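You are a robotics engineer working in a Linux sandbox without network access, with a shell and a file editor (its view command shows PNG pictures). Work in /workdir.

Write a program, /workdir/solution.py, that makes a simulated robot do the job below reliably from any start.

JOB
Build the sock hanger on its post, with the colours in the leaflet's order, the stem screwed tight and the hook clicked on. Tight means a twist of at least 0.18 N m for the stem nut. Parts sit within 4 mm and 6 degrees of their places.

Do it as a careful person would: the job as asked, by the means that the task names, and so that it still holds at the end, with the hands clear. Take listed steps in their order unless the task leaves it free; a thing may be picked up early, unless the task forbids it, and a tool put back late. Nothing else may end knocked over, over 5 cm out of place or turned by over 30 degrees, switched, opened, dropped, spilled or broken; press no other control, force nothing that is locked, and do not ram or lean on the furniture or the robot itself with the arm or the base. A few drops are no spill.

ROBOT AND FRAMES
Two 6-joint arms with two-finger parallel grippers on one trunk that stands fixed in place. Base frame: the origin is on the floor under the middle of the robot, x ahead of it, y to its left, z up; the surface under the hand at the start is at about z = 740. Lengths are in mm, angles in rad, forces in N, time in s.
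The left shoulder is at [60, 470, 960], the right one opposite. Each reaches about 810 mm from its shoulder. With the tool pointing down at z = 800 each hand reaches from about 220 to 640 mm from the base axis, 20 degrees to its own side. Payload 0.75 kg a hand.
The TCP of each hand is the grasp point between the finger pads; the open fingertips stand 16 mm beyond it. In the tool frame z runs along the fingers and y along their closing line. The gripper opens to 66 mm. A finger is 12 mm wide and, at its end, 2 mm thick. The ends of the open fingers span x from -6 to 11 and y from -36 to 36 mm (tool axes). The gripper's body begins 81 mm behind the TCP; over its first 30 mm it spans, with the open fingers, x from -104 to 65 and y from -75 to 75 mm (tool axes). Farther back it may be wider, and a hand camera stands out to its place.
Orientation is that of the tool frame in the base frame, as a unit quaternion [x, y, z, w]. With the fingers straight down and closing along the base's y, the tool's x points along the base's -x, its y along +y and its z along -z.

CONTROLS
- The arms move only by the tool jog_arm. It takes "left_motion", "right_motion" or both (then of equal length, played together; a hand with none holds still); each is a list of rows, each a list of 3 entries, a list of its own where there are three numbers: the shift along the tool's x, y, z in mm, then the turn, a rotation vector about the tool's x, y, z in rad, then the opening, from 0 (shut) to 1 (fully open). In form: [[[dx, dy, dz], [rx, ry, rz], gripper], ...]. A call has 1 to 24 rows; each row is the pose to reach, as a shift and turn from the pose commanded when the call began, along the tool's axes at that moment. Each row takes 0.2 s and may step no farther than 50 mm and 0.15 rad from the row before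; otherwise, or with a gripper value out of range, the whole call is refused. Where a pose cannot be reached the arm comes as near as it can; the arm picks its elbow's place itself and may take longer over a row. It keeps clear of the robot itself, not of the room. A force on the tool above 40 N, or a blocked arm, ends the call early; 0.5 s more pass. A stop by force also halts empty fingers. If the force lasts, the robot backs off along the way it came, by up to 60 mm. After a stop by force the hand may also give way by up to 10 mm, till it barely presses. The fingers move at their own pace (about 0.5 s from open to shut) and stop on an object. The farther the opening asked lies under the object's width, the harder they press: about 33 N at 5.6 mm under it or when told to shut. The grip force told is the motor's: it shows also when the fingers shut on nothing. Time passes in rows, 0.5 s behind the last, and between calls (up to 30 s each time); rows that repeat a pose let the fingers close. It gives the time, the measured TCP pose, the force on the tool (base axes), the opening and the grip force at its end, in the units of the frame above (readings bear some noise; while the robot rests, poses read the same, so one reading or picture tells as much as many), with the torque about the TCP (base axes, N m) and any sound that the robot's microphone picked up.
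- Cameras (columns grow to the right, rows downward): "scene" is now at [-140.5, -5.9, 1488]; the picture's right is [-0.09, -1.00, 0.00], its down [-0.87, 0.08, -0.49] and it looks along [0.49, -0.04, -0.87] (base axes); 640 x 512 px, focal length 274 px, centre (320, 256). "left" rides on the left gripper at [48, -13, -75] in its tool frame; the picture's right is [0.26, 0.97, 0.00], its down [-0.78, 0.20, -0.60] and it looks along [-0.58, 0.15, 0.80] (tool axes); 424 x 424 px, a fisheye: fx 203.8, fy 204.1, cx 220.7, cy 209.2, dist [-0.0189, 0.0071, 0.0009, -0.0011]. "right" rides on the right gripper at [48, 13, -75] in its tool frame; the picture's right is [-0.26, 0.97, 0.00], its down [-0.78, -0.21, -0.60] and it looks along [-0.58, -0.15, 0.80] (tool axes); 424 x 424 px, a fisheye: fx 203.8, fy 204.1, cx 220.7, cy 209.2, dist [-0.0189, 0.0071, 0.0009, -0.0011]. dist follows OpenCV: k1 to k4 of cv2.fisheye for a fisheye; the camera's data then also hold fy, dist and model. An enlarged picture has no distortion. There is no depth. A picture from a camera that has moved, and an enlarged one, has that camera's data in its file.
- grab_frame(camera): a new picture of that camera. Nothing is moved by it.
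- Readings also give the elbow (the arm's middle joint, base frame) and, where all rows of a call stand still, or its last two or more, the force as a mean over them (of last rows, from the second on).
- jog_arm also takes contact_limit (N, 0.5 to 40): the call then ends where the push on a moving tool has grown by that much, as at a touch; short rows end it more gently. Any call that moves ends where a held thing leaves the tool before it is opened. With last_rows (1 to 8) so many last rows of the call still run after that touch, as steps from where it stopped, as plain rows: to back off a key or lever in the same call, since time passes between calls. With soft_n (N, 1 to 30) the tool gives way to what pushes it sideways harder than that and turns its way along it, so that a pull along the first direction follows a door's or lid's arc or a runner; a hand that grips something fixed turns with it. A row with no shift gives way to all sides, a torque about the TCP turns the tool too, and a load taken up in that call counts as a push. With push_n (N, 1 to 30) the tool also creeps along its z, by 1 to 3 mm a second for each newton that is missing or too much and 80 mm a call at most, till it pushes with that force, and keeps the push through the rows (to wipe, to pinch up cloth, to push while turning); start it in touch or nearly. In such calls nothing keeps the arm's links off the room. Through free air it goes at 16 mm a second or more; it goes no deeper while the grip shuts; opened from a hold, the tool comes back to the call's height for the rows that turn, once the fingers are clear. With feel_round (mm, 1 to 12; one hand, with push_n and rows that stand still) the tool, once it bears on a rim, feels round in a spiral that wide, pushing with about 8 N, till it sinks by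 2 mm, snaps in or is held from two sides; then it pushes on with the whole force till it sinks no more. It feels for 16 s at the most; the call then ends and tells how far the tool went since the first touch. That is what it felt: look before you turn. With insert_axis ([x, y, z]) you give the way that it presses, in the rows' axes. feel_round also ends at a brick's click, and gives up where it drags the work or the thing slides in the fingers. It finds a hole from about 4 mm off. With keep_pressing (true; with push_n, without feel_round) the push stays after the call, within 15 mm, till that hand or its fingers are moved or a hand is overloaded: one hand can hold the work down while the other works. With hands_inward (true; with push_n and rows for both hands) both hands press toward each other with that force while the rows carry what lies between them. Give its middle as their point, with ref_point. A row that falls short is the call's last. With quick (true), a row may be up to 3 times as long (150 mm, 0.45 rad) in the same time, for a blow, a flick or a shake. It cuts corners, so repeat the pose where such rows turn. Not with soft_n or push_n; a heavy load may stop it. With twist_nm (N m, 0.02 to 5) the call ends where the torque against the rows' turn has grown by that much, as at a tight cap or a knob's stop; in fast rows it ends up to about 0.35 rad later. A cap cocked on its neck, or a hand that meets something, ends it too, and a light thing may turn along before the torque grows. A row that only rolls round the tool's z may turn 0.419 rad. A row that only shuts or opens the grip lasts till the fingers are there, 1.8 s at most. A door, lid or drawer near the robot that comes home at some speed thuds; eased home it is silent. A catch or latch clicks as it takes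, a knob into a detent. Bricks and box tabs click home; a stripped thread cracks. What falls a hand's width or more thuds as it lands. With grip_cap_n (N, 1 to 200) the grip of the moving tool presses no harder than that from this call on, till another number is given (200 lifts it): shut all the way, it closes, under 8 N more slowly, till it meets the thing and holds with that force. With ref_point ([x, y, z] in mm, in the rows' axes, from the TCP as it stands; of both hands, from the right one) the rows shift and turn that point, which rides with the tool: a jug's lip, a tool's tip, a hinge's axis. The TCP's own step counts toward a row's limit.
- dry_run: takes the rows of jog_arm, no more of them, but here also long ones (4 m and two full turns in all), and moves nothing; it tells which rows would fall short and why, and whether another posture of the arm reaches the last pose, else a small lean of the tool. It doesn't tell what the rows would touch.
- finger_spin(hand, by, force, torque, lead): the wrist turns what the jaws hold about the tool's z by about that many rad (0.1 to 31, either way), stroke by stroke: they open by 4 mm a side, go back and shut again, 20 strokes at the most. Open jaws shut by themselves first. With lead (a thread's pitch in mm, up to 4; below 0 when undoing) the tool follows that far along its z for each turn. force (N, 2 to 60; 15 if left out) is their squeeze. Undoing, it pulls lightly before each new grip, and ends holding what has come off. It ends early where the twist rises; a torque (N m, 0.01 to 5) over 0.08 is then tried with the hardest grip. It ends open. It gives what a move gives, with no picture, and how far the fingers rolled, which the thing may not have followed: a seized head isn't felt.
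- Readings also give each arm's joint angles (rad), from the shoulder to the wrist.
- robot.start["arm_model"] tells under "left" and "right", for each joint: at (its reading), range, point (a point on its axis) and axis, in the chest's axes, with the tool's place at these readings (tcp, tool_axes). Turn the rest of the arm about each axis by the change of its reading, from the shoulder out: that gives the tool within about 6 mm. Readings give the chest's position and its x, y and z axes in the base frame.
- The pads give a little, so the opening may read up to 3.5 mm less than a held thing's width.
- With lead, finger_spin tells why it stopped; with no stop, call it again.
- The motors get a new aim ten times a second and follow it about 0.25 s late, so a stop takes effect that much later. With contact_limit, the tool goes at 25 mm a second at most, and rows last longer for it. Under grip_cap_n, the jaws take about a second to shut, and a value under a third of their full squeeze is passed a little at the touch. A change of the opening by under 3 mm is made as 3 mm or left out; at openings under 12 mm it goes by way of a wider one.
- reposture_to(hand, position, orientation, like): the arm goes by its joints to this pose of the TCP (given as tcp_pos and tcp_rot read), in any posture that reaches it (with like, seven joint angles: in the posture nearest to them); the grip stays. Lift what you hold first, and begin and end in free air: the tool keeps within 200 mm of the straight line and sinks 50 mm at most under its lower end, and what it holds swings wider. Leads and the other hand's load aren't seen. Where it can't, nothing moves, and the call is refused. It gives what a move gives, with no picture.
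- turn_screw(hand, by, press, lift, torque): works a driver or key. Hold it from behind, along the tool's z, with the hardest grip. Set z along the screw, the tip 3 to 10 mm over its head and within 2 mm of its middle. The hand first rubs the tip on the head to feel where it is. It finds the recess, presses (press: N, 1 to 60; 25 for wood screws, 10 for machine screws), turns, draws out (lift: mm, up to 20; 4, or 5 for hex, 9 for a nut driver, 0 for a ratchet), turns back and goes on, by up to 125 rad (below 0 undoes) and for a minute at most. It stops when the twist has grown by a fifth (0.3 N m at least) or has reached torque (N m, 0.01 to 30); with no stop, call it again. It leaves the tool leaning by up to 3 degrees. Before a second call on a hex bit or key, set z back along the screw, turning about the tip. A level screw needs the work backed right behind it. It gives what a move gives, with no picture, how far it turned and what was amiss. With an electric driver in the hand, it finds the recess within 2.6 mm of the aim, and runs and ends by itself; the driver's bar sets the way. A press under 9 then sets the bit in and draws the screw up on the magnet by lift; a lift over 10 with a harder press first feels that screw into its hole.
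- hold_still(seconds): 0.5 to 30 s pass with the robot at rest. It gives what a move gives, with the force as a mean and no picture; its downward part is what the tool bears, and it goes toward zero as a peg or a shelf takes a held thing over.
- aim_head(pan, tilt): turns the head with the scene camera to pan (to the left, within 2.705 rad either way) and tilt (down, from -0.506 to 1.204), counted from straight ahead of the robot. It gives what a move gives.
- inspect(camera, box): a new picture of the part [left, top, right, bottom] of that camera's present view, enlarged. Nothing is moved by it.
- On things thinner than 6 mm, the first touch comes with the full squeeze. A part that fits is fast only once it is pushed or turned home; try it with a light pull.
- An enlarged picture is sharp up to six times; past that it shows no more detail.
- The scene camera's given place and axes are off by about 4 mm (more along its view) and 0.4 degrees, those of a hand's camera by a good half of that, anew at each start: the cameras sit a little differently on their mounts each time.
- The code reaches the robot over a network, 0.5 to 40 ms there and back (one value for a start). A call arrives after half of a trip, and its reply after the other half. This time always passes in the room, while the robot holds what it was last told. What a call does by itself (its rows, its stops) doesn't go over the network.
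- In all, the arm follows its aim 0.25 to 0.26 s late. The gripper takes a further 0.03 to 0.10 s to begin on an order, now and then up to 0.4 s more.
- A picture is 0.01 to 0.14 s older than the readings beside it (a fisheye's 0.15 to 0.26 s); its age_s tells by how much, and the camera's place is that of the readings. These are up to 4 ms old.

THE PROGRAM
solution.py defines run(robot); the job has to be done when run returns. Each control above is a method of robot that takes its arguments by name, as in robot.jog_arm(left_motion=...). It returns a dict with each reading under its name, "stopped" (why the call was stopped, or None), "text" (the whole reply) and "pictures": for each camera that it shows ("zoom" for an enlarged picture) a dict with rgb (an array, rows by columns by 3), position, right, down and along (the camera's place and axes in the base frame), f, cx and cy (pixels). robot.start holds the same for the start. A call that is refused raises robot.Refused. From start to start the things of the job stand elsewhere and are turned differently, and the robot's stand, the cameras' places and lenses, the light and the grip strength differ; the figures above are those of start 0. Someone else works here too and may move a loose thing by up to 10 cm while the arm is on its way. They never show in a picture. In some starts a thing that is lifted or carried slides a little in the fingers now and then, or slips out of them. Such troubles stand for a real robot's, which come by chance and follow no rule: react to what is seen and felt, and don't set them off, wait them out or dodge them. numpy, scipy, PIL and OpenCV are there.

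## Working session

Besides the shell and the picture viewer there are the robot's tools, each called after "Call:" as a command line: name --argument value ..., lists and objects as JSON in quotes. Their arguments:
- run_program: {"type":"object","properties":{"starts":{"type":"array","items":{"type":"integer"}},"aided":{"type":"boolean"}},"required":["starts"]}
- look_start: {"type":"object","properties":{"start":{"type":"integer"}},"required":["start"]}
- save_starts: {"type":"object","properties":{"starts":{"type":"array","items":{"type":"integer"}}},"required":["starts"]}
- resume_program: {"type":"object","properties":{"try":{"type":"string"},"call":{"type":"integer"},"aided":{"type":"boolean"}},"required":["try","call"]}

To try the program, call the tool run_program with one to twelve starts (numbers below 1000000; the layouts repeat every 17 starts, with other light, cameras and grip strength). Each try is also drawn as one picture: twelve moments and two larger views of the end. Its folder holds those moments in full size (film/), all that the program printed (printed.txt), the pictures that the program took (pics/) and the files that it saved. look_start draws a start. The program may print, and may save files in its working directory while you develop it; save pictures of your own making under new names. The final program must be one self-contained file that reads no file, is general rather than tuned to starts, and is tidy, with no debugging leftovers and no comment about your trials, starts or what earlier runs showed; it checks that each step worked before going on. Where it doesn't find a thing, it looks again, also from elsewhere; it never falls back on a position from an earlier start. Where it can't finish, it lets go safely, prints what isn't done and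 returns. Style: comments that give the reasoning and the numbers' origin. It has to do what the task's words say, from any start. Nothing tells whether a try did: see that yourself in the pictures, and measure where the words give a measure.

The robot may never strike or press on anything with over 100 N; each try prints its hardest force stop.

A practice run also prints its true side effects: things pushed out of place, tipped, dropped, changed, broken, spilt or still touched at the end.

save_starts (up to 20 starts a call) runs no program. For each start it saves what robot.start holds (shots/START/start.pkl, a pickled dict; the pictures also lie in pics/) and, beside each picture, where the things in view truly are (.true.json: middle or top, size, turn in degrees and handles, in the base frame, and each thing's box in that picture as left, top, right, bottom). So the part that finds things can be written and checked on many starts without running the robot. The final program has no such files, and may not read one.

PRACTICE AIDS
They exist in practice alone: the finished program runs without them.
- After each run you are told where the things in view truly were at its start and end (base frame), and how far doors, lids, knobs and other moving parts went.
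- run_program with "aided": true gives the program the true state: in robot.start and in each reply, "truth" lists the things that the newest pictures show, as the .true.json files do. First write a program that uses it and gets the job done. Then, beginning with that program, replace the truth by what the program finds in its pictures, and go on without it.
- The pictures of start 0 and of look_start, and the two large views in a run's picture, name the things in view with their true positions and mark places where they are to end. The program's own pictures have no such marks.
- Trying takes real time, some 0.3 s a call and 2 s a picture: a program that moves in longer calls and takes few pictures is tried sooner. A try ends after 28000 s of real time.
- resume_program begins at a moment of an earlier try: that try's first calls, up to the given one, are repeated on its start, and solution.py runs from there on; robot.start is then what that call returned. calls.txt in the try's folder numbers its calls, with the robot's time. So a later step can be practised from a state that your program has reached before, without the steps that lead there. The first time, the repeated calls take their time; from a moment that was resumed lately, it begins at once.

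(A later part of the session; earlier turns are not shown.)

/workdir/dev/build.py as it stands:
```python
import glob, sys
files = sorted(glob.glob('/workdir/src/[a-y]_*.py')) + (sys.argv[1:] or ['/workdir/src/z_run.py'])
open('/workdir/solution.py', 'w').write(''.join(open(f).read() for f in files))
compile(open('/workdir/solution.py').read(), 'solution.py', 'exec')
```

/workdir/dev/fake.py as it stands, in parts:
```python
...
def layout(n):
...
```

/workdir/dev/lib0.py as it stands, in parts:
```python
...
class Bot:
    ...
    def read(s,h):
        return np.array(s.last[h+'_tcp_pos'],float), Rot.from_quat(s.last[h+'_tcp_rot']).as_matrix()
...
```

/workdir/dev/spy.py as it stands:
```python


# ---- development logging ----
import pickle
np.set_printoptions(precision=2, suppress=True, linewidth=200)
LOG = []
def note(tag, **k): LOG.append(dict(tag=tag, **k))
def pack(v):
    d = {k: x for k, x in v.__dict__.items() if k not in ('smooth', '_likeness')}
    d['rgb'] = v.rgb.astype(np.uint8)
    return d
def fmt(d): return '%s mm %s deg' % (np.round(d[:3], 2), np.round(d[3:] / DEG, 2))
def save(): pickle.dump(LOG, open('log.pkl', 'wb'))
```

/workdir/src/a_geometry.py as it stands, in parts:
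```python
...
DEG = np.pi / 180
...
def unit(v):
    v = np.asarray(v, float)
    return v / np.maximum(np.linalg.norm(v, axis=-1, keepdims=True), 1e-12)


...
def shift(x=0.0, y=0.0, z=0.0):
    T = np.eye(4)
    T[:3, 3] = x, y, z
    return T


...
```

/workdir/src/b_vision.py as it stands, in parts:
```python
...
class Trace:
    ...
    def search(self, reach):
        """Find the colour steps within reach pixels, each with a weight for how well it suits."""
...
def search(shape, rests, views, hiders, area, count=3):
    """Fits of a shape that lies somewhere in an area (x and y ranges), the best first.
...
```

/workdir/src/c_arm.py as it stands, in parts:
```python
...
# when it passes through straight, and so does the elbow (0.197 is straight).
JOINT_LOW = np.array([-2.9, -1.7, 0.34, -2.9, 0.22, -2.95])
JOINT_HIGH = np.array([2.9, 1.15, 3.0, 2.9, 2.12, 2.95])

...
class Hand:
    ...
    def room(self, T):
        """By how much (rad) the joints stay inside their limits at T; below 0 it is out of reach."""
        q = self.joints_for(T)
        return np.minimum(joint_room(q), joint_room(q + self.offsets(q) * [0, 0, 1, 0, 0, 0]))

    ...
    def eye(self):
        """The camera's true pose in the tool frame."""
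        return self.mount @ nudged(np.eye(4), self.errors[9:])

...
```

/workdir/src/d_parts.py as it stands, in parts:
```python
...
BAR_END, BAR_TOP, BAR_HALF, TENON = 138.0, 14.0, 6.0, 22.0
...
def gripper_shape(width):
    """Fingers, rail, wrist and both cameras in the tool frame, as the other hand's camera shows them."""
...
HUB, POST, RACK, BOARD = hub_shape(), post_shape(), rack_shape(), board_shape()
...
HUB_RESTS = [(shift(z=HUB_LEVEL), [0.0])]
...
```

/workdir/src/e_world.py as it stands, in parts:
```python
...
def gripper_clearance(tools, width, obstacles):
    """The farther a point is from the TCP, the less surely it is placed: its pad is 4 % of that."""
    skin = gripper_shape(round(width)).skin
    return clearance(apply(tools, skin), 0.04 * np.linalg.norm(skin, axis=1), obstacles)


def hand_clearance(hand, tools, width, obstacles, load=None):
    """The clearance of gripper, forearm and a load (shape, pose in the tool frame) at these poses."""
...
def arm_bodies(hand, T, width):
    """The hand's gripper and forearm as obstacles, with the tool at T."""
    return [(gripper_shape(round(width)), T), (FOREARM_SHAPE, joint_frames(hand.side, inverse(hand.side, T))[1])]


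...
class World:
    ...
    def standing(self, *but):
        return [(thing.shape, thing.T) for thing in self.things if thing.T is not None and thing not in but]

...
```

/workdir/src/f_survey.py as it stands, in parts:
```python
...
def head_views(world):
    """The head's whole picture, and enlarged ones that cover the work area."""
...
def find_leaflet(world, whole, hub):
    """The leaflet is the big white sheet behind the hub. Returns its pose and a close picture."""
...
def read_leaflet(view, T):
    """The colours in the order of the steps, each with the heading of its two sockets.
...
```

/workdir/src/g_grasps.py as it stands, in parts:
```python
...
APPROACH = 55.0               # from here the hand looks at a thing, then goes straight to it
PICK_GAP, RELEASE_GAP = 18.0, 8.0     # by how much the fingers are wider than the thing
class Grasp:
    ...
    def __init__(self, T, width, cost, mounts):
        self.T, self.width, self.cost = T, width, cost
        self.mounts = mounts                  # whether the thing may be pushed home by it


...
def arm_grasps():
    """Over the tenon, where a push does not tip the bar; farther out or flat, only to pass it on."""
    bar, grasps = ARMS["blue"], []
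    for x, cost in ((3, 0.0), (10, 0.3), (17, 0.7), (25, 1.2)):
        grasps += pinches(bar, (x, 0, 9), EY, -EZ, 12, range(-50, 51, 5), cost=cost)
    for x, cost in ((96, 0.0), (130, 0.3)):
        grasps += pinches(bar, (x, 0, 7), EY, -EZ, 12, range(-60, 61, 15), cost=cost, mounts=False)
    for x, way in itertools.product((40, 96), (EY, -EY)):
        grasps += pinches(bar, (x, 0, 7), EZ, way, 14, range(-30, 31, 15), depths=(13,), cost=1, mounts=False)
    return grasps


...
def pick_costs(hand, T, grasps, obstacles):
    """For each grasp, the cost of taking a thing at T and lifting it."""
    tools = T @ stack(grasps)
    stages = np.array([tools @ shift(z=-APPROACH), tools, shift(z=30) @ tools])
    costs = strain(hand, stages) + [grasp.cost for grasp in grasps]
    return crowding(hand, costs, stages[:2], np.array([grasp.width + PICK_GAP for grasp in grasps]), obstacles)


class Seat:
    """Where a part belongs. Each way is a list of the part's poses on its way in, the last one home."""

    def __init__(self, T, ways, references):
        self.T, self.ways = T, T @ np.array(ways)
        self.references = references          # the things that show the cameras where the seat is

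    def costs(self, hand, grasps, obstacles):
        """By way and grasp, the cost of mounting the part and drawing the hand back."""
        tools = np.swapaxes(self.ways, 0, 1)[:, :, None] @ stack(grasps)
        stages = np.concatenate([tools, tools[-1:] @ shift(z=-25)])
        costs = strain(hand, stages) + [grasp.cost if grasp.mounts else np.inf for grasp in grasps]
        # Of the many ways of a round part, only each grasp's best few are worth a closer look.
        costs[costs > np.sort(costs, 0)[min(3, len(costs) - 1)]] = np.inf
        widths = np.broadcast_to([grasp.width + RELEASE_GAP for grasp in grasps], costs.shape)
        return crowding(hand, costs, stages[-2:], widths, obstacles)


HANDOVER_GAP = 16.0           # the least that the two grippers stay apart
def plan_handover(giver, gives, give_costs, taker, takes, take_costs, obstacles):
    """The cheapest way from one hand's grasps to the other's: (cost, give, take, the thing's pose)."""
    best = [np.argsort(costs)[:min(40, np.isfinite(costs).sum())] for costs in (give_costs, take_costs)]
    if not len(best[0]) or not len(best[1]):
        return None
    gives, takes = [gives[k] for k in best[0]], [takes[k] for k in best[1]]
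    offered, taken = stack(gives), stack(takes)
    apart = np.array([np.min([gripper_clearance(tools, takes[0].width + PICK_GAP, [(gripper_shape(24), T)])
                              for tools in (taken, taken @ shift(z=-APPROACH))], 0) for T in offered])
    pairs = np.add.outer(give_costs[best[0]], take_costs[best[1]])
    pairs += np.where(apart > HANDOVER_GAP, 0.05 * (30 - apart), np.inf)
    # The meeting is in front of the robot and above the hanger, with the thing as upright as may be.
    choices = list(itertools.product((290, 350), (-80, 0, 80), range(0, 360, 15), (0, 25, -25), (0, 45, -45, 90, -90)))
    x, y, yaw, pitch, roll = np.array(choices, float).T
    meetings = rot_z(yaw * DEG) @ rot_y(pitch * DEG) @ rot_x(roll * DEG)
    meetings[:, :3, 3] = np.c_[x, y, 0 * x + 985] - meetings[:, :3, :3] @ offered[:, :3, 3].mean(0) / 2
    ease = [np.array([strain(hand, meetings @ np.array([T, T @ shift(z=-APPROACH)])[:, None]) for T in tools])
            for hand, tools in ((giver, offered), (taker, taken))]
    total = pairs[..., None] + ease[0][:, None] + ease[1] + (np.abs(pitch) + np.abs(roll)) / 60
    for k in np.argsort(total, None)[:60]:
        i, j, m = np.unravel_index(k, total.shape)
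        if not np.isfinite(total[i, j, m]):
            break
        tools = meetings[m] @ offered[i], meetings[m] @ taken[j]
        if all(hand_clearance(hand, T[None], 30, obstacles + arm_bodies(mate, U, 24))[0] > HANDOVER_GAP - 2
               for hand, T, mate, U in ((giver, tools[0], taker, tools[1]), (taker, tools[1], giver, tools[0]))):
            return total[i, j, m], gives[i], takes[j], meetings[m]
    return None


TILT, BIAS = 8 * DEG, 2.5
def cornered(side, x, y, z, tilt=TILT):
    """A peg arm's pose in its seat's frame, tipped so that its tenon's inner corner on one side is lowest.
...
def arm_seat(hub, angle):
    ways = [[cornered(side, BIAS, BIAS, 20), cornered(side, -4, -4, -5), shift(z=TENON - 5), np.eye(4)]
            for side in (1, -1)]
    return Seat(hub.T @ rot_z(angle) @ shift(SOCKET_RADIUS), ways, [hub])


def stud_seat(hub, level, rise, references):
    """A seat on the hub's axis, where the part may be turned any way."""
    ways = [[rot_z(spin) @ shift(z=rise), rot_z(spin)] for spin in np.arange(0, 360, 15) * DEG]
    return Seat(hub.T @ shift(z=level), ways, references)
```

```bash
cd /workdir && python3 - <<'E'
p='/workdir/src/g_grasps.py'
s=open(p).read()
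s=s.replace("range(-50, 51, 5), cost=cost)","range(-50, 56, 5), cost=cost)")
s=s.replace('''    def __init__(self, T, ways, references):
        self.T, self.ways = T, T @ np.array(ways)
''','''    def __init__(self, T, ways, references):
        self.T, self.ways = T, T @ np.array(ways)
        self.proud = np.array(ways)[:, -1, 2, 3]      # how far short of home each way ends
''')
s=s.replace('''the last one home."""''','''up to its release."""''')
s=s.replace('''        # Of the many ways''','''        costs += 0.1 * self.proud[:, None]
        # Of the many ways''')
s=s.replace('''    ways = [[cornered(side, BIAS, BIAS, 20), cornered(side, -4, -4, -5), shift(z=TENON - 5), np.eye(4)]
            for side in (1, -1)]
''','''    """Fingers that would meet the hub's boss let go with the tenon half in, and then press it home."""
    ways = [[cornered(side, BIAS, BIAS, 20), cornered(side, -4, -4, -5), shift(z=TENON - 5), shift(z=proud)]
            for side in (1, -1) for proud in (0, 10)]
''')
s=s.replace('''    apart = np.array([np.min([gripper_clearance(tools, takes[0].width + PICK_GAP, [(gripper_shape(24), T)])
                              for tools in (taken, taken @ shift(z=-APPROACH))], 0) for T in offered])
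    pairs = np.add.outer(give_costs[best[0]], take_costs[best[1]])
    pairs += np.where(apart > HANDOVER_GAP, 0.05 * (30 - apart), np.inf)
''','''    backs = np.array([np.eye(4)] + [shift(*APPROACH * unit([x, 0, -1])) for x in (0, 1, -1)])
    apart = np.array([gripper_clearance(taken[:, None] @ backs, takes[0].width + PICK_GAP, [(gripper_shape(24), T)])
                      for T in offered])
    # The taker comes straight on where it can, else aslant from the side away from the giver.
    back = 1 + np.argmax(apart[..., 1:] - [0, 4, 4], -1)
    apart = np.minimum(apart[..., 0], np.take_along_axis(apart, back[..., None], -1)[..., 0])
    pairs = np.add.outer(give_costs[best[0]], take_costs[best[1]])
    pairs += np.where(apart > HANDOVER_GAP, 0.05 * (30 - apart) + 0.3 * (back > 1), np.inf)
''')
s=s.replace('''        if all(hand_clearance(hand, T[None], 30, obstacles + arm_bodies(mate, U, 24))[0] > HANDOVER_GAP - 2
               for hand, T, mate, U in ((giver, tools[0], taker, tools[1]), (taker, tools[1], giver, tools[0]))):
            return total[i, j, m], gives[i], takes[j], meetings[m]
''','''        if taker.room(tools[1] @ backs[back[i, j]]) > 0 and all(
                hand_clearance(hand, T[None], 30, obstacles + arm_bodies(mate, U, 24))[0] > HANDOVER_GAP - 2
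                for hand, T, mate, U in ((giver, tools[0], taker, tools[1]), (taker, tools[1], giver, tools[0]))):
            return total[i, j, m], gives[i], takes[j], meetings[m], backs[back[i, j]]
''')
s=s.replace("(cost, give, take, the thing's pose)","(cost, give, take, thing's pose, approach)")
s=s.replace("[:min(40, np.isfinite(costs).sum())]","[:min(60, np.isfinite(costs).sum())]")
s=s.replace("""    best = [np.argsort(costs)""","""    give_costs = give_costs + [10.0 * (grasp.mounts and len(gives) > 1) for grasp in gives]
    best = [np.argsort(costs)""")
open(p,'w').write(s)
p='/workdir/src/c_arm.py'
s=open(p).read()
s=s.replace("0.22, -2.95])","0.22, -3.02])").replace("2.12, 2.95])","2.12, 3.02])")
open(p,'w').write(s)
E
python3 dev/t4.py 'range(17)'
```

```text
226 96 1248 1118
 0 | 0.9 lx3/-5t 0.9 rx3/-5t | 1.7 rx3/-5t 1.0 lx3/-10o | 0.9 lx3/-5t 1.9 rx3/+40t | 1.6 rx3/-10o 1.7 lx3/-5t 4s
 1 | 1.1 lx3/-15t 1.1 rx3/-15t | 3.5 rx96/-30t>x17/+30t 1.3 lx3/-20o | 1.2 lx3/-40t 2.4 rx3/+45t | 1.5 rx3/-20o 3.3 lx96/-30t>x17/+30t 26s
 2 | 1.1 lx3/-45o 0.8 rx3/+0t | 0.9 rx3/-5t 1.2 lx3/-35o | 3.0 lx96/-30t>x17/+20o 0.9 rx3/-5t | 1.0 rx3/-10o 2.2 rx3/+20t 22s
 3 | 1.8 lx3/-45o 1.2 rx3/-20t | 4.4 rx96/+0t>x3/+45t 1.5 lx3/-40o | 2.6 lx10/-45t 1.7 rx3/+50t | 1.8 rx3/-20o 3.6 lx130/+0t>x3/+30t 24s
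 4 | 0.8 lx3/+0t 1.2 rx3/-40t | 3.3 rx96/-30t>x17/+30t 1.0 lx3/-10o | 1.7 lx3/+50t 1.6 rx3/-40t | 1.8 rx3/-35t 2.1 lx3/+5t 17s
 5 | 1.2 lx3/-40t 1.8 rx3/-45o | 3.5 rx96/-30t>x17/+30t 2.0 lx3/-20o | 1.8 lx3/+50t 2.6 rx10/-45t | 1.9 rx3/-40o 4.2 lx96/-15t>x3/+45t 25s
 6 | 1.1 lx3/-15t 1.1 rx3/-15t | 3.5 rx96/-30t>x17/+30t 1.3 lx3/-20o | 1.9 lx3/+50t 1.2 rx3/-40t | 2.1 rx3/-20o 3.9 lx96/-15t>x17/+35t 15s
 7 | 0.8 lx3/+0t 1.1 rx3/-45o | 3.3 rx96/-30t>x17/+30t 1.0 lx3/-10o | 1.6 lx3/+45t 1.6 rx3/-40t | 1.8 rx3/-35t 2.1 lx3/+5t 16s
 8 | 1.3 lx3/-40t 1.4 rx3/-40t | 3.9 rx96/-15t>x3/+35t 1.3 lx3/-30o | 2.4 lx3/+50t 1.3 rx3/-40t | 2.5 rx3/-25o 3.9 lx96/-15t>x3/+35t 11s
 9 | 1.1 lx3/-45o 0.8 rx3/+0t | 2.1 rx3/+5t 1.3 lx3/-30o | 1.5 lx3/-45o 1.6 rx3/+45t | 1.0 rx3/-10o 2.8 rx3/+30t 16s
10 | 0.9 lx3/-5t 0.9 rx3/-5t | 1.7 rx3/-5t 1.0 lx3/-10o | 1.7 lx3/+45t 0.9 rx3/-5t | 1.6 rx3/-10o 1.7 lx3/-5t 4s
11 | 0.8 lx3/+0t 1.1 rx3/-45o | 3.3 rx96/-30t>x17/+30t 1.2 lx3/-10o | 2.2 lx3/+15o 1.6 rx3/-40t | 1.7 rx3/-30o 2.1 lx3/+5t 16s
12 | 0.8 lx3/+0t 1.1 rx3/-45o | 3.2 rx130/-30t>x3/-10o 1.5 lx3/+5t | 1.4 lx3/+5t 1.2 rx3/-40t | 1.4 rx3/-20o 0.9 lx3/-5t 14s
13 | 0.8 lx3/+0t 1.1 rx3/-45o | 3.3 rx96/-30t>x17/+30t 1.0 lx3/-10o | 1.6 lx3/+20o 1.5 rx3/-45o | 1.3 rx3/-30o 3.7 lx25/+10t 16s
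14 | 1.4 lx3/-30t 0.8 rx3/+0t | 2.1 rx3/+5t 1.4 lx3/-30o | 1.9 lx3/-30t 1.7 rx3/+50t | 1.3 rx3/-10o 4.0 lx130/+0t>x17/+30t 19s
15 | 1.8 lx3/-40t 1.2 rx3/-20t | 4.4 rx96/+0t>x3/+45t 1.9 lx3/-40o | 3.3 lx96/-30t>x3/+45t 1.1 rx3/-15t | 2.3 rx3/-35t 3.6 lx130/-15t>x17/+30t 25s
16 | 1.4 lx3/-30t 0.8 rx3/+0t | 2.1 rx3/+5t 1.9 lx3/-30t | 1.9 lx3/-30t 1.6 rx3/+45t | 1.0 rx3/-10o 3.5 lx130/+0t>x17/+30t 17s
```

```bash
cd /workdir && cat > dev/t6.py <<'E'
exec(open('/workdir/dev/fake.py').read())
def lean(g): return np.arccos(-g.T[2,2])/DEG
for n in eval(sys.argv[1]):
    W=layout(n); out='%2d'%n; t=time.time()
    now={p:W.standing(p) for p in (W.disc,W.nut,W.hook)}
    for k,arm in enumerate(W.arms): arm.T=arm_seat(W.hub,k*45*DEG).T
    for p,seat in ((W.disc,stud_seat(W.hub,14.4,45,[])),(W.nut,stud_seat(W.hub,32.4,28,[])),(W.hook,stud_seat(W.hub,84.4,30,[]))):
        out+=' | %s'%p.name
        for h in W.hands:
            pc=pick_costs(h,p.T,p.grasps,W.standing(p)); ok=np.isfinite(pc); pn=np.isfinite(pick_costs(h,p.T,p.grasps,now[p]))
            if not ok.any() and not pn.any(): continue
            out+=' %s now %d later %d'%(h.name[0],pn.sum(),ok.sum())
            if ok.any():
                G=[g for g,o in zip(p.grasps,ok) if o]; d=pc[ok]+seat.costs(h,G,W.standing(p)).min(0); k=d.argmin()
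                out+=' direct %.1f (%.0f)'%(d[k],lean(G[k])) if np.isfinite(d[k]) else ' NODIRECT'
        p.T=seat.T
    print(out,'%.0fs'%(time.time()-t))
E
python3 dev/t6.py 'range(17)'
```

```text
 0 | disc | nut r now 39 later 7 direct 1.0 (60) | hook 1s
 1 | disc l now 92 later 92 NODIRECT | nut l now 1 later 1 NODIRECT r now 64 later 13 NODIRECT | hook r now 15 later 0 1s
 2 | disc l now 17 later 17 NODIRECT | nut r now 35 later 10 direct 1.3 (60) | hook r now 46 later 0 2s
 3 | disc l now 4 later 0 r now 88 later 0 | nut | hook r now 4 later 0 1s
 4 | disc l now 81 later 0 | nut r now 9 later 9 NODIRECT | hook r now 32 later 32 direct 0.7 (70) 1s
 5 | disc l now 8 later 0 | nut r now 28 later 28 direct 1.9 (70) | hook r now 12 later 0 1s
 6 | disc l now 15 later 15 NODIRECT | nut r now 67 later 2 direct 2.7 (50) | hook r now 12 later 2 NODIRECT 1s
 7 | disc | nut | hook r now 70 later 98 direct 0.4 (40) 1s
 8 | disc | nut | hook r now 2 later 15 direct 0.7 (55) 1s
 9 | disc l now 91 later 91 NODIRECT | nut r now 67 later 73 direct 0.4 (45) | hook r now 8 later 8 NODIRECT 1s
10 | disc | nut r now 83 later 83 direct 0.4 (70) | hook r now 30 later 5 NODIRECT 2s
11 | disc l now 74 later 73 direct 1.0 (5) | nut r now 53 later 62 direct 0.4 (70) | hook r now 34 later 31 NODIRECT 1s
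12 | disc l now 92 later 90 direct 0.5 (0) | nut l now 49 later 0 r now 35 later 7 NODIRECT | hook r now 12 later 0 5s
13 | disc | nut r now 9 later 4 NODIRECT | hook r now 22 later 22 direct 1.1 (50) 1s
14 | disc l now 88 later 0 r now 88 later 0 | nut r now 26 later 22 direct 1.7 (55) | hook r now 8 later 33 direct 0.5 (65) 2s
15 | disc l now 92 later 92 NODIRECT | nut r now 21 later 8 direct 1.8 (45) | hook 1s
16 | disc | nut r now 23 later 0 | hook r now 26 later 0 1s
```

```bash
cd /workdir && cat > dev/e6.py <<'E'

def run(robot):
    W = World(robot)
    whole, tiles = head_views(W); note('scene', view=pack(whole))
    for v in tiles[:3]: note('tile', view=pack(v))
    hub = search(HUB, HUB_RESTS, tiles, [], WORK_AREA, 4)[0].T
    T, v = find_leaflet(W, whole, hub); note('leaf', view=pack(v)); print(read_leaflet(v, T))
    save()
E
python3 dev/build.py dev/spy.py dev/e6.py
```

```text
(no output)
```

Call:
run_program --starts '[0,10,11,12,13,14,15,16]'

```text
start 0: the program ran to its end; ended at 8 s after 9 calls; force stops 0; side effects: none; picture: runs/013_start0/film.png
truly, at the start (base frame, mm): blue peg arm middle [375.0, 234.0, 785.0], turned -5.0 degrees; green peg arm middle [382.0, -327.0, 785.0], turned -5.0 degrees; yellow peg arm middle [383.0, 322.0, 785.0], turned -5.0 degrees; pink peg arm middle [374.0, -415.0, 785.0], turned -5.0 degrees; blue peg arm middle [386.0, -283.0, 785.0], turned -5.0 degrees; green peg arm middle [379.0, 278.0, 785.0], turned -5.0 degrees; yellow peg arm middle [378.0, -371.0, 785.0], turned -5.0 degrees; pink peg arm middle [372.0, 190.0, 785.0], turned -5.0 degrees; locking disc middle [576.0, 58.0, 749.0], turned -144.0 degrees; stem nut middle [301.0, -145.0, 754.0], turned 4.0 degrees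; swivel hook middle [652.0, -121.0, 747.0], turned -64.0 degrees; eight-sided hub middle [430.0, 0.0, 831.0], turned -90.0 degrees; arm rack middle [352.0, 258.0, 774.0], turned -95.0 degrees; arm rack middle [355.0, -347.0, 774.0], turned -95.0 degrees; peg board middle [515.0, -310.0, 751.0], turned -90.0 degrees
truly, at the end (base frame, mm): blue peg arm middle [375.0, 234.0, 785.0], turned -5.0 degrees; green peg arm middle [382.0, -327.0, 785.0], turned -5.0 degrees; yellow peg arm middle [383.0, 322.0, 785.0], turned -5.0 degrees; pink peg arm middle [374.0, -415.0, 785.0], turned -5.0 degrees; blue peg arm middle [386.0, -283.0, 785.0], turned -5.0 degrees; green peg arm middle [379.0, 278.0, 785.0], turned -5.0 degrees; yellow peg arm middle [378.0, -371.0, 785.0], turned -5.0 degrees; pink peg arm middle [372.0, 190.0, 785.0], turned -5.0 degrees; locking disc middle [576.0, 58.0, 749.0], turned -144.0 degrees; stem nut middle [301.0, -145.0, 754.0], turned 4.0 degrees; swivel hook middle [652.0, -121.0, 747.0], turned -64.0 degrees; arm rack middle [355.0, -347.0, 774.0], turned -95.0 degrees; arm rack middle [352.0, 258.0, 774.0], turned -95.0 degrees; peg board middle [515.0, -310.0, 751.0], turned -90.0 degrees
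[('blue', 1.5707963267948966), ('green', 2.356194490192345), ('yellow', 0.0), ('pink', 0.7853981633974483)]

start 10: the program ran to its end; ended at 9 s after 9 calls; force stops 0; side effects: none; picture: runs/013_start10/film.png
truly, at the start (base frame, mm): blue peg arm middle [425.0, 284.0, 785.0], turned 6.0 degrees; green peg arm middle [351.0, -315.0, 785.0], turned -2.0 degrees; yellow peg arm middle [416.0, 371.0, 785.0], turned 6.0 degrees; pink peg arm middle [348.0, -403.0, 785.0], turned -2.0 degrees; blue peg arm middle [353.0, -271.0, 785.0], turned -2.0 degrees; green peg arm middle [421.0, 328.0, 785.0], turned 6.0 degrees; yellow peg arm middle [350.0, -359.0, 785.0], turned -2.0 degrees; pink peg arm middle [429.0, 240.0, 785.0], turned 6.0 degrees; locking disc middle [539.0, 67.0, 749.0], turned 26.0 degrees; stem nut middle [534.0, -447.0, 754.0], turned 63.0 degrees; swivel hook middle [290.0, -162.0, 747.0], turned 129.0 degrees; eight-sided hub middle [430.0, 0.0, 831.0], turned -90.0 degrees; arm rack middle [397.0, 303.0, 774.0], turned -84.0 degrees; arm rack middle [325.0, -336.0, 774.0], turned -92.0 degrees; peg board middle [515.0, -310.0, 751.0], turned -90.0 degrees
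truly, at the end (base frame, mm): blue peg arm middle [425.0, 284.0, 785.0], turned 6.0 degrees; green peg arm middle [351.0, -315.0, 785.0], turned -2.0 degrees; yellow peg arm middle [416.0, 371.0, 785.0], turned 6.0 degrees; pink peg arm middle [348.0, -403.0, 785.0], turned -2.0 degrees; blue peg arm middle [353.0, -271.0, 785.0], turned -2.0 degrees; green peg arm middle [421.0, 328.0, 785.0], turned 6.0 degrees; yellow peg arm middle [350.0, -359.0, 785.0], turned -2.0 degrees; pink peg arm middle [429.0, 240.0, 785.0], turned 6.0 degrees; locking disc middle [539.0, 67.0, 749.0], turned 26.0 degrees; stem nut middle [534.0, -447.0, 754.0], turned 63.0 degrees; swivel hook middle [290.0, -162.0, 747.0], turned 129.0 degrees; arm rack middle [325.0, -336.0, 774.0], turned -92.0 degrees; arm rack middle [397.0, 303.0, 774.0], turned -84.0 degrees; peg board middle [515.0, -310.0, 751.0], turned -90.0 degrees
[('blue', 1.5707963267948966), ('green', 2.356194490192345), ('yellow', 0.0), ('pink', 0.7853981633974483)]

start 11: the program ran to its end; ended at 8 s after 9 calls; force stops 0; side effects: none; picture: runs/013_start11/film.png
truly, at the start (base frame, mm): blue peg arm middle [361.0, 306.0, 785.0], turned -1.0 degrees; green peg arm middle [360.0, -264.0, 785.0], turned -2.0 degrees; yellow peg arm middle [362.0, 394.0, 785.0], turned -1.0 degrees; pink peg arm middle [357.0, -352.0, 785.0], turned -2.0 degrees; blue peg arm middle [361.0, -220.0, 785.0], turned -2.0 degrees; green peg arm middle [361.0, 350.0, 785.0], turned -1.0 degrees; yellow peg arm middle [358.0, -308.0, 785.0], turned -2.0 degrees; pink peg arm middle [361.0, 262.0, 785.0], turned -1.0 degrees; locking disc middle [615.0, 296.0, 749.0], turned -81.0 degrees; stem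 nut middle [314.0, -405.0, 754.0], turned 112.0 degrees; swivel hook middle [572.0, -201.0, 753.0], turned 87.0 degrees; eight-sided hub middle [480.0, 50.0, 831.0], turned -90.0 degrees; arm rack middle [333.0, -285.0, 774.0], turned -92.0 degrees; arm rack middle [336.0, 329.0, 774.0], turned -91.0 degrees; peg board middle [606.0, -196.0, 751.0], turned -78.0 degrees
truly, at the end (base frame, mm): blue peg arm middle [361.0, 306.0, 785.0], turned -1.0 degrees; green peg arm middle [360.0, -264.0, 785.0], turned -2.0 degrees; yellow peg arm middle [362.0, 394.0, 785.0], turned -1.0 degrees; pink peg arm middle [357.0, -352.0, 785.0], turned -2.0 degrees; blue peg arm middle [361.0, -220.0, 785.0], turned -2.0 degrees; green peg arm middle [361.0, 350.0, 785.0], turned -1.0 degrees; yellow peg arm middle [358.0, -308.0, 785.0], turned -2.0 degrees; pink peg arm middle [361.0, 262.0, 785.0], turned -1.0 degrees; locking disc middle [615.0, 296.0, 749.0], turned -81.0 degrees; stem nut middle [314.0, -405.0, 754.0], turned 112.0 degrees; swivel hook middle [572.0, -201.0, 753.0], turned 87.0 degrees; arm rack middle [336.0, 329.0, 774.0], turned -91.0 degrees; arm rack middle [333.0, -285.0, 774.0], turned -92.0 degrees
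[('blue', 1.5707963267948966), ('green', 2.356194490192345), ('yellow', 0.0), ('pink', 0.7853981633974483)]

start 12: the program ran to its end; ended at 9 s after 9 calls; force stops 0; side effects: none; picture: runs/013_start12/film.png
truly, at the start (base frame, mm): blue peg arm middle [362.0, 320.0, 785.0], turned -4.0 degrees; green peg arm middle [370.0, -252.0, 785.0], turned -3.0 degrees; yellow peg arm middle [368.0, 408.0, 785.0], turned -4.0 degrees; pink peg arm middle [365.0, -340.0, 785.0], turned -3.0 degrees; blue peg arm middle [372.0, -208.0, 785.0], turned -3.0 degrees; green peg arm middle [365.0, 364.0, 785.0], turned -4.0 degrees; yellow peg arm middle [368.0, -296.0, 785.0], turned -3.0 degrees; pink peg arm middle [358.0, 276.0, 785.0], turned -4.0 degrees; locking disc middle [511.0, 306.0, 749.0], turned 91.0 degrees; stem nut middle [274.0, -101.0, 754.0], turned -113.0 degrees; swivel hook middle [343.0, -70.0, 747.0], turned -47.0 degrees; eight-sided hub middle [430.0, 50.0, 831.0], turned -90.0 degrees; arm rack middle [338.0, 344.0, 774.0], turned -94.0 degrees; arm rack middle [343.0, -273.0, 774.0], turned -93.0 degrees; peg board middle [515.0, -260.0, 751.0], turned -90.0 degrees; leaflet middle [749.0, -19.0, 873.0], turned -95.0 degrees
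truly, at the end (base frame, mm): blue peg arm middle [362.0, 320.0, 785.0], turned -4.0 degrees; green peg arm middle [370.0, -252.0, 785.0], turned -3.0 degrees; yellow peg arm middle [368.0, 408.0, 785.0], turned -4.0 degrees; pink peg arm middle [365.0, -340.0, 785.0], turned -3.0 degrees; blue peg arm middle [372.0, -208.0, 785.0], turned -3.0 degrees; green peg arm middle [365.0, 364.0, 785.0], turned -4.0 degrees; yellow peg arm middle [368.0, -296.0, 785.0], turned -3.0 degrees; pink peg arm middle [358.0, 276.0, 785.0], turned -4.0 degrees; locking disc middle [511.0, 306.0, 749.0], turned 91.0 degrees; stem nut middle [274.0, -101.0, 754.0], turned -113.0 degrees; swivel hook middle [343.0, -70.0, 747.0], turned -47.0 degrees; arm rack middle [338.0, 344.0, 774.0], turned -94.0 degrees; arm rack middle [343.0, -273.0, 774.0], turned -93.0 degrees; peg board middle [515.0, -260.0, 751.0], turned -90.0 degrees
[('blue', 1.5707963267948966), ('green', 2.356194490192345), ('yellow', 0.0), ('pink', 0.7853981633974483)]

start 13: the program ran to its end; ended at 9 s after 9 calls; force stops 0; side effects: none; picture: runs/013_start13/film.png
truly, at the start (base frame, mm): blue peg arm middle [442.0, 212.0, 785.0], turned 22.0 degrees; green peg arm middle [377.0, -203.0, 785.0], turned -8.0 degrees; yellow peg arm middle [408.0, 294.0, 785.0], turned 22.0 degrees; pink peg arm middle [364.0, -290.0, 785.0], turned -8.0 degrees; blue peg arm middle [383.0, -159.0, 785.0], turned -8.0 degrees; green peg arm middle [425.0, 253.0, 785.0], turned 22.0 degrees; yellow peg arm middle [371.0, -246.0, 785.0], turned -8.0 degrees; pink peg arm middle [459.0, 172.0, 785.0], turned 22.0 degrees; locking disc middle [640.0, 174.0, 749.0], turned 55.0 degrees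; stem nut middle [537.0, -110.0, 754.0], turned -51.0 degrees; swivel hook middle [658.0, -314.0, 747.0], turned -113.0 degrees; eight-sided hub middle [480.0, 50.0, 831.0], turned -90.0 degrees; arm rack middle [410.0, 223.0, 774.0], turned -68.0 degrees; arm rack middle [348.0, -221.0, 774.0], turned -98.0 degrees
truly, at the end (base frame, mm): blue peg arm middle [442.0, 212.0, 785.0], turned 22.0 degrees; green peg arm middle [377.0, -203.0, 785.0], turned -8.0 degrees; yellow peg arm middle [408.0, 294.0, 785.0], turned 22.0 degrees; pink peg arm middle [364.0, -290.0, 785.0], turned -8.0 degrees; blue peg arm middle [383.0, -159.0, 785.0], turned -8.0 degrees; green peg arm middle [425.0, 253.0, 785.0], turned 22.0 degrees; yellow peg arm middle [371.0, -246.0, 785.0], turned -8.0 degrees; pink peg arm middle [459.0, 172.0, 785.0], turned 22.0 degrees; locking disc middle [640.0, 174.0, 749.0], turned 55.0 degrees; stem nut middle [537.0, -110.0, 754.0], turned -51.0 degrees; swivel hook middle [658.0, -314.0, 747.0], turned -113.0 degrees; arm rack middle [348.0, -221.0, 774.0], turned -98.0 degrees; arm rack middle [410.0, 223.0, 774.0], turned -68.0 degrees; peg board middle [565.0, -260.0, 751.0], turned -90.0 degrees
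[('blue', 1.5707963267948966), ('green', 2.356194490192345), ('yellow', 0.0), ('pink', 0.7853981633974483)]

start 14: the program ran to its end; ended at 9 s after 9 calls; force stops 0; side effects: none; picture: runs/013_start14/film.png
truly, at the start (base frame, mm): blue peg arm middle [472.0, 195.0, 785.0], turned -6.0 degrees; green peg arm middle [470.0, -251.0, 785.0], turned -1.0 degrees; yellow peg arm middle [481.0, 283.0, 785.0], turned -6.0 degrees; pink peg arm middle [469.0, -339.0, 785.0], turned -1.0 degrees; blue peg arm middle [471.0, -207.0, 785.0], turned -1.0 degrees; green peg arm middle [476.0, 239.0, 785.0], turned -6.0 degrees; yellow peg arm middle [469.0, -295.0, 785.0], turned -1.0 degrees; pink peg arm middle [467.0, 152.0, 785.0], turned -6.0 degrees; locking disc middle [368.0, -6.0, 749.0], turned 137.0 degrees; stem nut middle [324.0, -228.0, 754.0], turned 34.0 degrees; swivel hook middle [575.0, -275.0, 751.0], turned -128.0 degrees; eight-sided hub middle [480.0, -50.0, 831.0], turned -90.0 degrees; arm rack middle [449.0, 220.0, 774.0], turned -96.0 degrees; arm rack middle [444.0, -273.0, 774.0], turned -91.0 degrees
truly, at the end (base frame, mm): blue peg arm middle [472.0, 195.0, 785.0], turned -6.0 degrees; green peg arm middle [470.0, -251.0, 785.0], turned -1.0 degrees; yellow peg arm middle [481.0, 283.0, 785.0], turned -6.0 degrees; pink peg arm middle [469.0, -339.0, 785.0], turned -1.0 degrees; blue peg arm middle [471.0, -207.0, 785.0], turned -1.0 degrees; green peg arm middle [476.0, 239.0, 785.0], turned -6.0 degrees; yellow peg arm middle [469.0, -295.0, 785.0], turned -1.0 degrees; pink peg arm middle [467.0, 152.0, 785.0], turned -6.0 degrees; locking disc middle [368.0, -6.0, 749.0], turned 137.0 degrees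; stem nut middle [324.0, -228.0, 754.0], turned 34.0 degrees; swivel hook middle [575.0, -275.0, 751.0], turned -128.0 degrees; arm rack middle [444.0, -273.0, 774.0], turned -91.0 degrees; arm rack middle [449.0, 220.0, 774.0], turned -96.0 degrees
[('blue', 1.5707963267948966), ('green', 2.356194490192345), ('yellow', 0.0), ('pink', 0.7853981633974483)]

start 15: the program ran to its end; ended at 8 s after 9 calls; force stops 0; side effects: none; picture: runs/013_start15/film.png
truly, at the start (base frame, mm): blue peg arm middle [420.0, 268.0, 785.0], turned -1.0 degrees; green peg arm middle [468.0, -358.0, 785.0], turned 8.0 degrees; yellow peg arm middle [421.0, 356.0, 785.0], turned -1.0 degrees; pink peg arm middle [481.0, -445.0, 785.0], turned 8.0 degrees; blue peg arm middle [462.0, -314.0, 785.0], turned 8.0 degrees; green peg arm middle [421.0, 312.0, 785.0], turned -1.0 degrees; yellow peg arm middle [474.0, -401.0, 785.0], turned 8.0 degrees; pink peg arm middle [419.0, 224.0, 785.0], turned -1.0 degrees; locking disc middle [562.0, 304.0, 749.0], turned 172.0 degrees; stem nut middle [624.0, -209.0, 754.0], turned 54.0 degrees; swivel hook middle [712.0, -383.0, 747.0], turned -1.0 degrees; arm rack middle [395.0, 291.0, 774.0], turned -91.0 degrees; eight-sided hub middle [530.0, -50.0, 831.0], turned -90.0 degrees; arm rack middle [446.0, -383.0, 774.0], turned -82.0 degrees; peg board middle [618.0, -325.0, 751.0], turned -105.0 degrees
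truly, at the end (base frame, mm): blue peg arm middle [420.0, 268.0, 785.0], turned -1.0 degrees; green peg arm middle [468.0, -358.0, 785.0], turned 8.0 degrees; yellow peg arm middle [421.0, 356.0, 785.0], turned -1.0 degrees; pink peg arm middle [481.0, -445.0, 785.0], turned 8.0 degrees; blue peg arm middle [462.0, -314.0, 785.0], turned 8.0 degrees; green peg arm middle [421.0, 312.0, 785.0], turned -1.0 degrees; yellow peg arm middle [474.0, -401.0, 785.0], turned 8.0 degrees; pink peg arm middle [419.0, 224.0, 785.0], turned -1.0 degrees; locking disc middle [562.0, 304.0, 749.0], turned 172.0 degrees; stem nut middle [624.0, -209.0, 754.0], turned 54.0 degrees; swivel hook middle [712.0, -383.0, 747.0], turned -1.0 degrees; arm rack middle [446.0, -383.0, 774.0], turned -82.0 degrees; arm rack middle [395.0, 291.0, 774.0], turned -91.0 degrees; peg board middle [618.0, -325.0, 751.0], turned -105.0 degrees
[('blue', 1.5707963267948966), ('green', 2.356194490192345), ('yellow', 0.0), ('pink', 0.7853981633974483)]

start 16: the program ran to its end; ended at 9 s after 9 calls; force stops 0; side effects: none; picture: runs/013_start16/film.png
truly, at the start (base frame, mm): blue peg arm middle [471.0, 233.0, 785.0], turned -15.0 degrees; green peg arm middle [403.0, -395.0, 785.0], turned -36.0 degrees; yellow peg arm middle [493.0, 318.0, 785.0], turned -15.0 degrees; pink peg arm middle [351.0, -466.0, 785.0], turned -36.0 degrees; blue peg arm middle [429.0, -360.0, 785.0], turned -36.0 degrees; green peg arm middle [482.0, 275.0, 785.0], turned -15.0 degrees; yellow peg arm middle [377.0, -431.0, 785.0], turned -36.0 degrees; pink peg arm middle [459.0, 190.0, 785.0], turned -15.0 degrees; locking disc middle [683.0, 247.0, 749.0], turned 77.0 degrees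; stem nut middle [446.0, -135.0, 754.0], turned -37.0 degrees; swivel hook middle [579.0, -188.0, 747.0], turned 2.0 degrees; arm rack middle [451.0, 260.0, 774.0], turned -105.0 degrees; eight-sided hub middle [480.0, -50.0, 831.0], turned -90.0 degrees; arm rack middle [370.0, -398.0, 774.0], turned -126.0 degrees
truly, at the end (base frame, mm): blue peg arm middle [471.0, 233.0, 785.0], turned -15.0 degrees; green peg arm middle [403.0, -395.0, 785.0], turned -36.0 degrees; yellow peg arm middle [493.0, 318.0, 785.0], turned -15.0 degrees; pink peg arm middle [351.0, -466.0, 785.0], turned -36.0 degrees; blue peg arm middle [429.0, -360.0, 785.0], turned -36.0 degrees; green peg arm middle [482.0, 275.0, 785.0], turned -15.0 degrees; yellow peg arm middle [377.0, -431.0, 785.0], turned -36.0 degrees; pink peg arm middle [459.0, 190.0, 785.0], turned -15.0 degrees; locking disc middle [683.0, 247.0, 749.0], turned 77.0 degrees; stem nut middle [446.0, -135.0, 754.0], turned -37.0 degrees; swivel hook middle [579.0, -188.0, 747.0], turned 2.0 degrees; arm rack middle [370.0, -398.0, 774.0], turned -126.0 degrees; arm rack middle [451.0, 260.0, 774.0], turned -105.0 degrees; peg board middle [565.0, -360.0, 751.0], turned -90.0 degrees
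[('blue', 1.5707963267948966), ('green', 2.356194490192345), ('yellow', 0.0), ('pink', 0.7853981633974483)]
```

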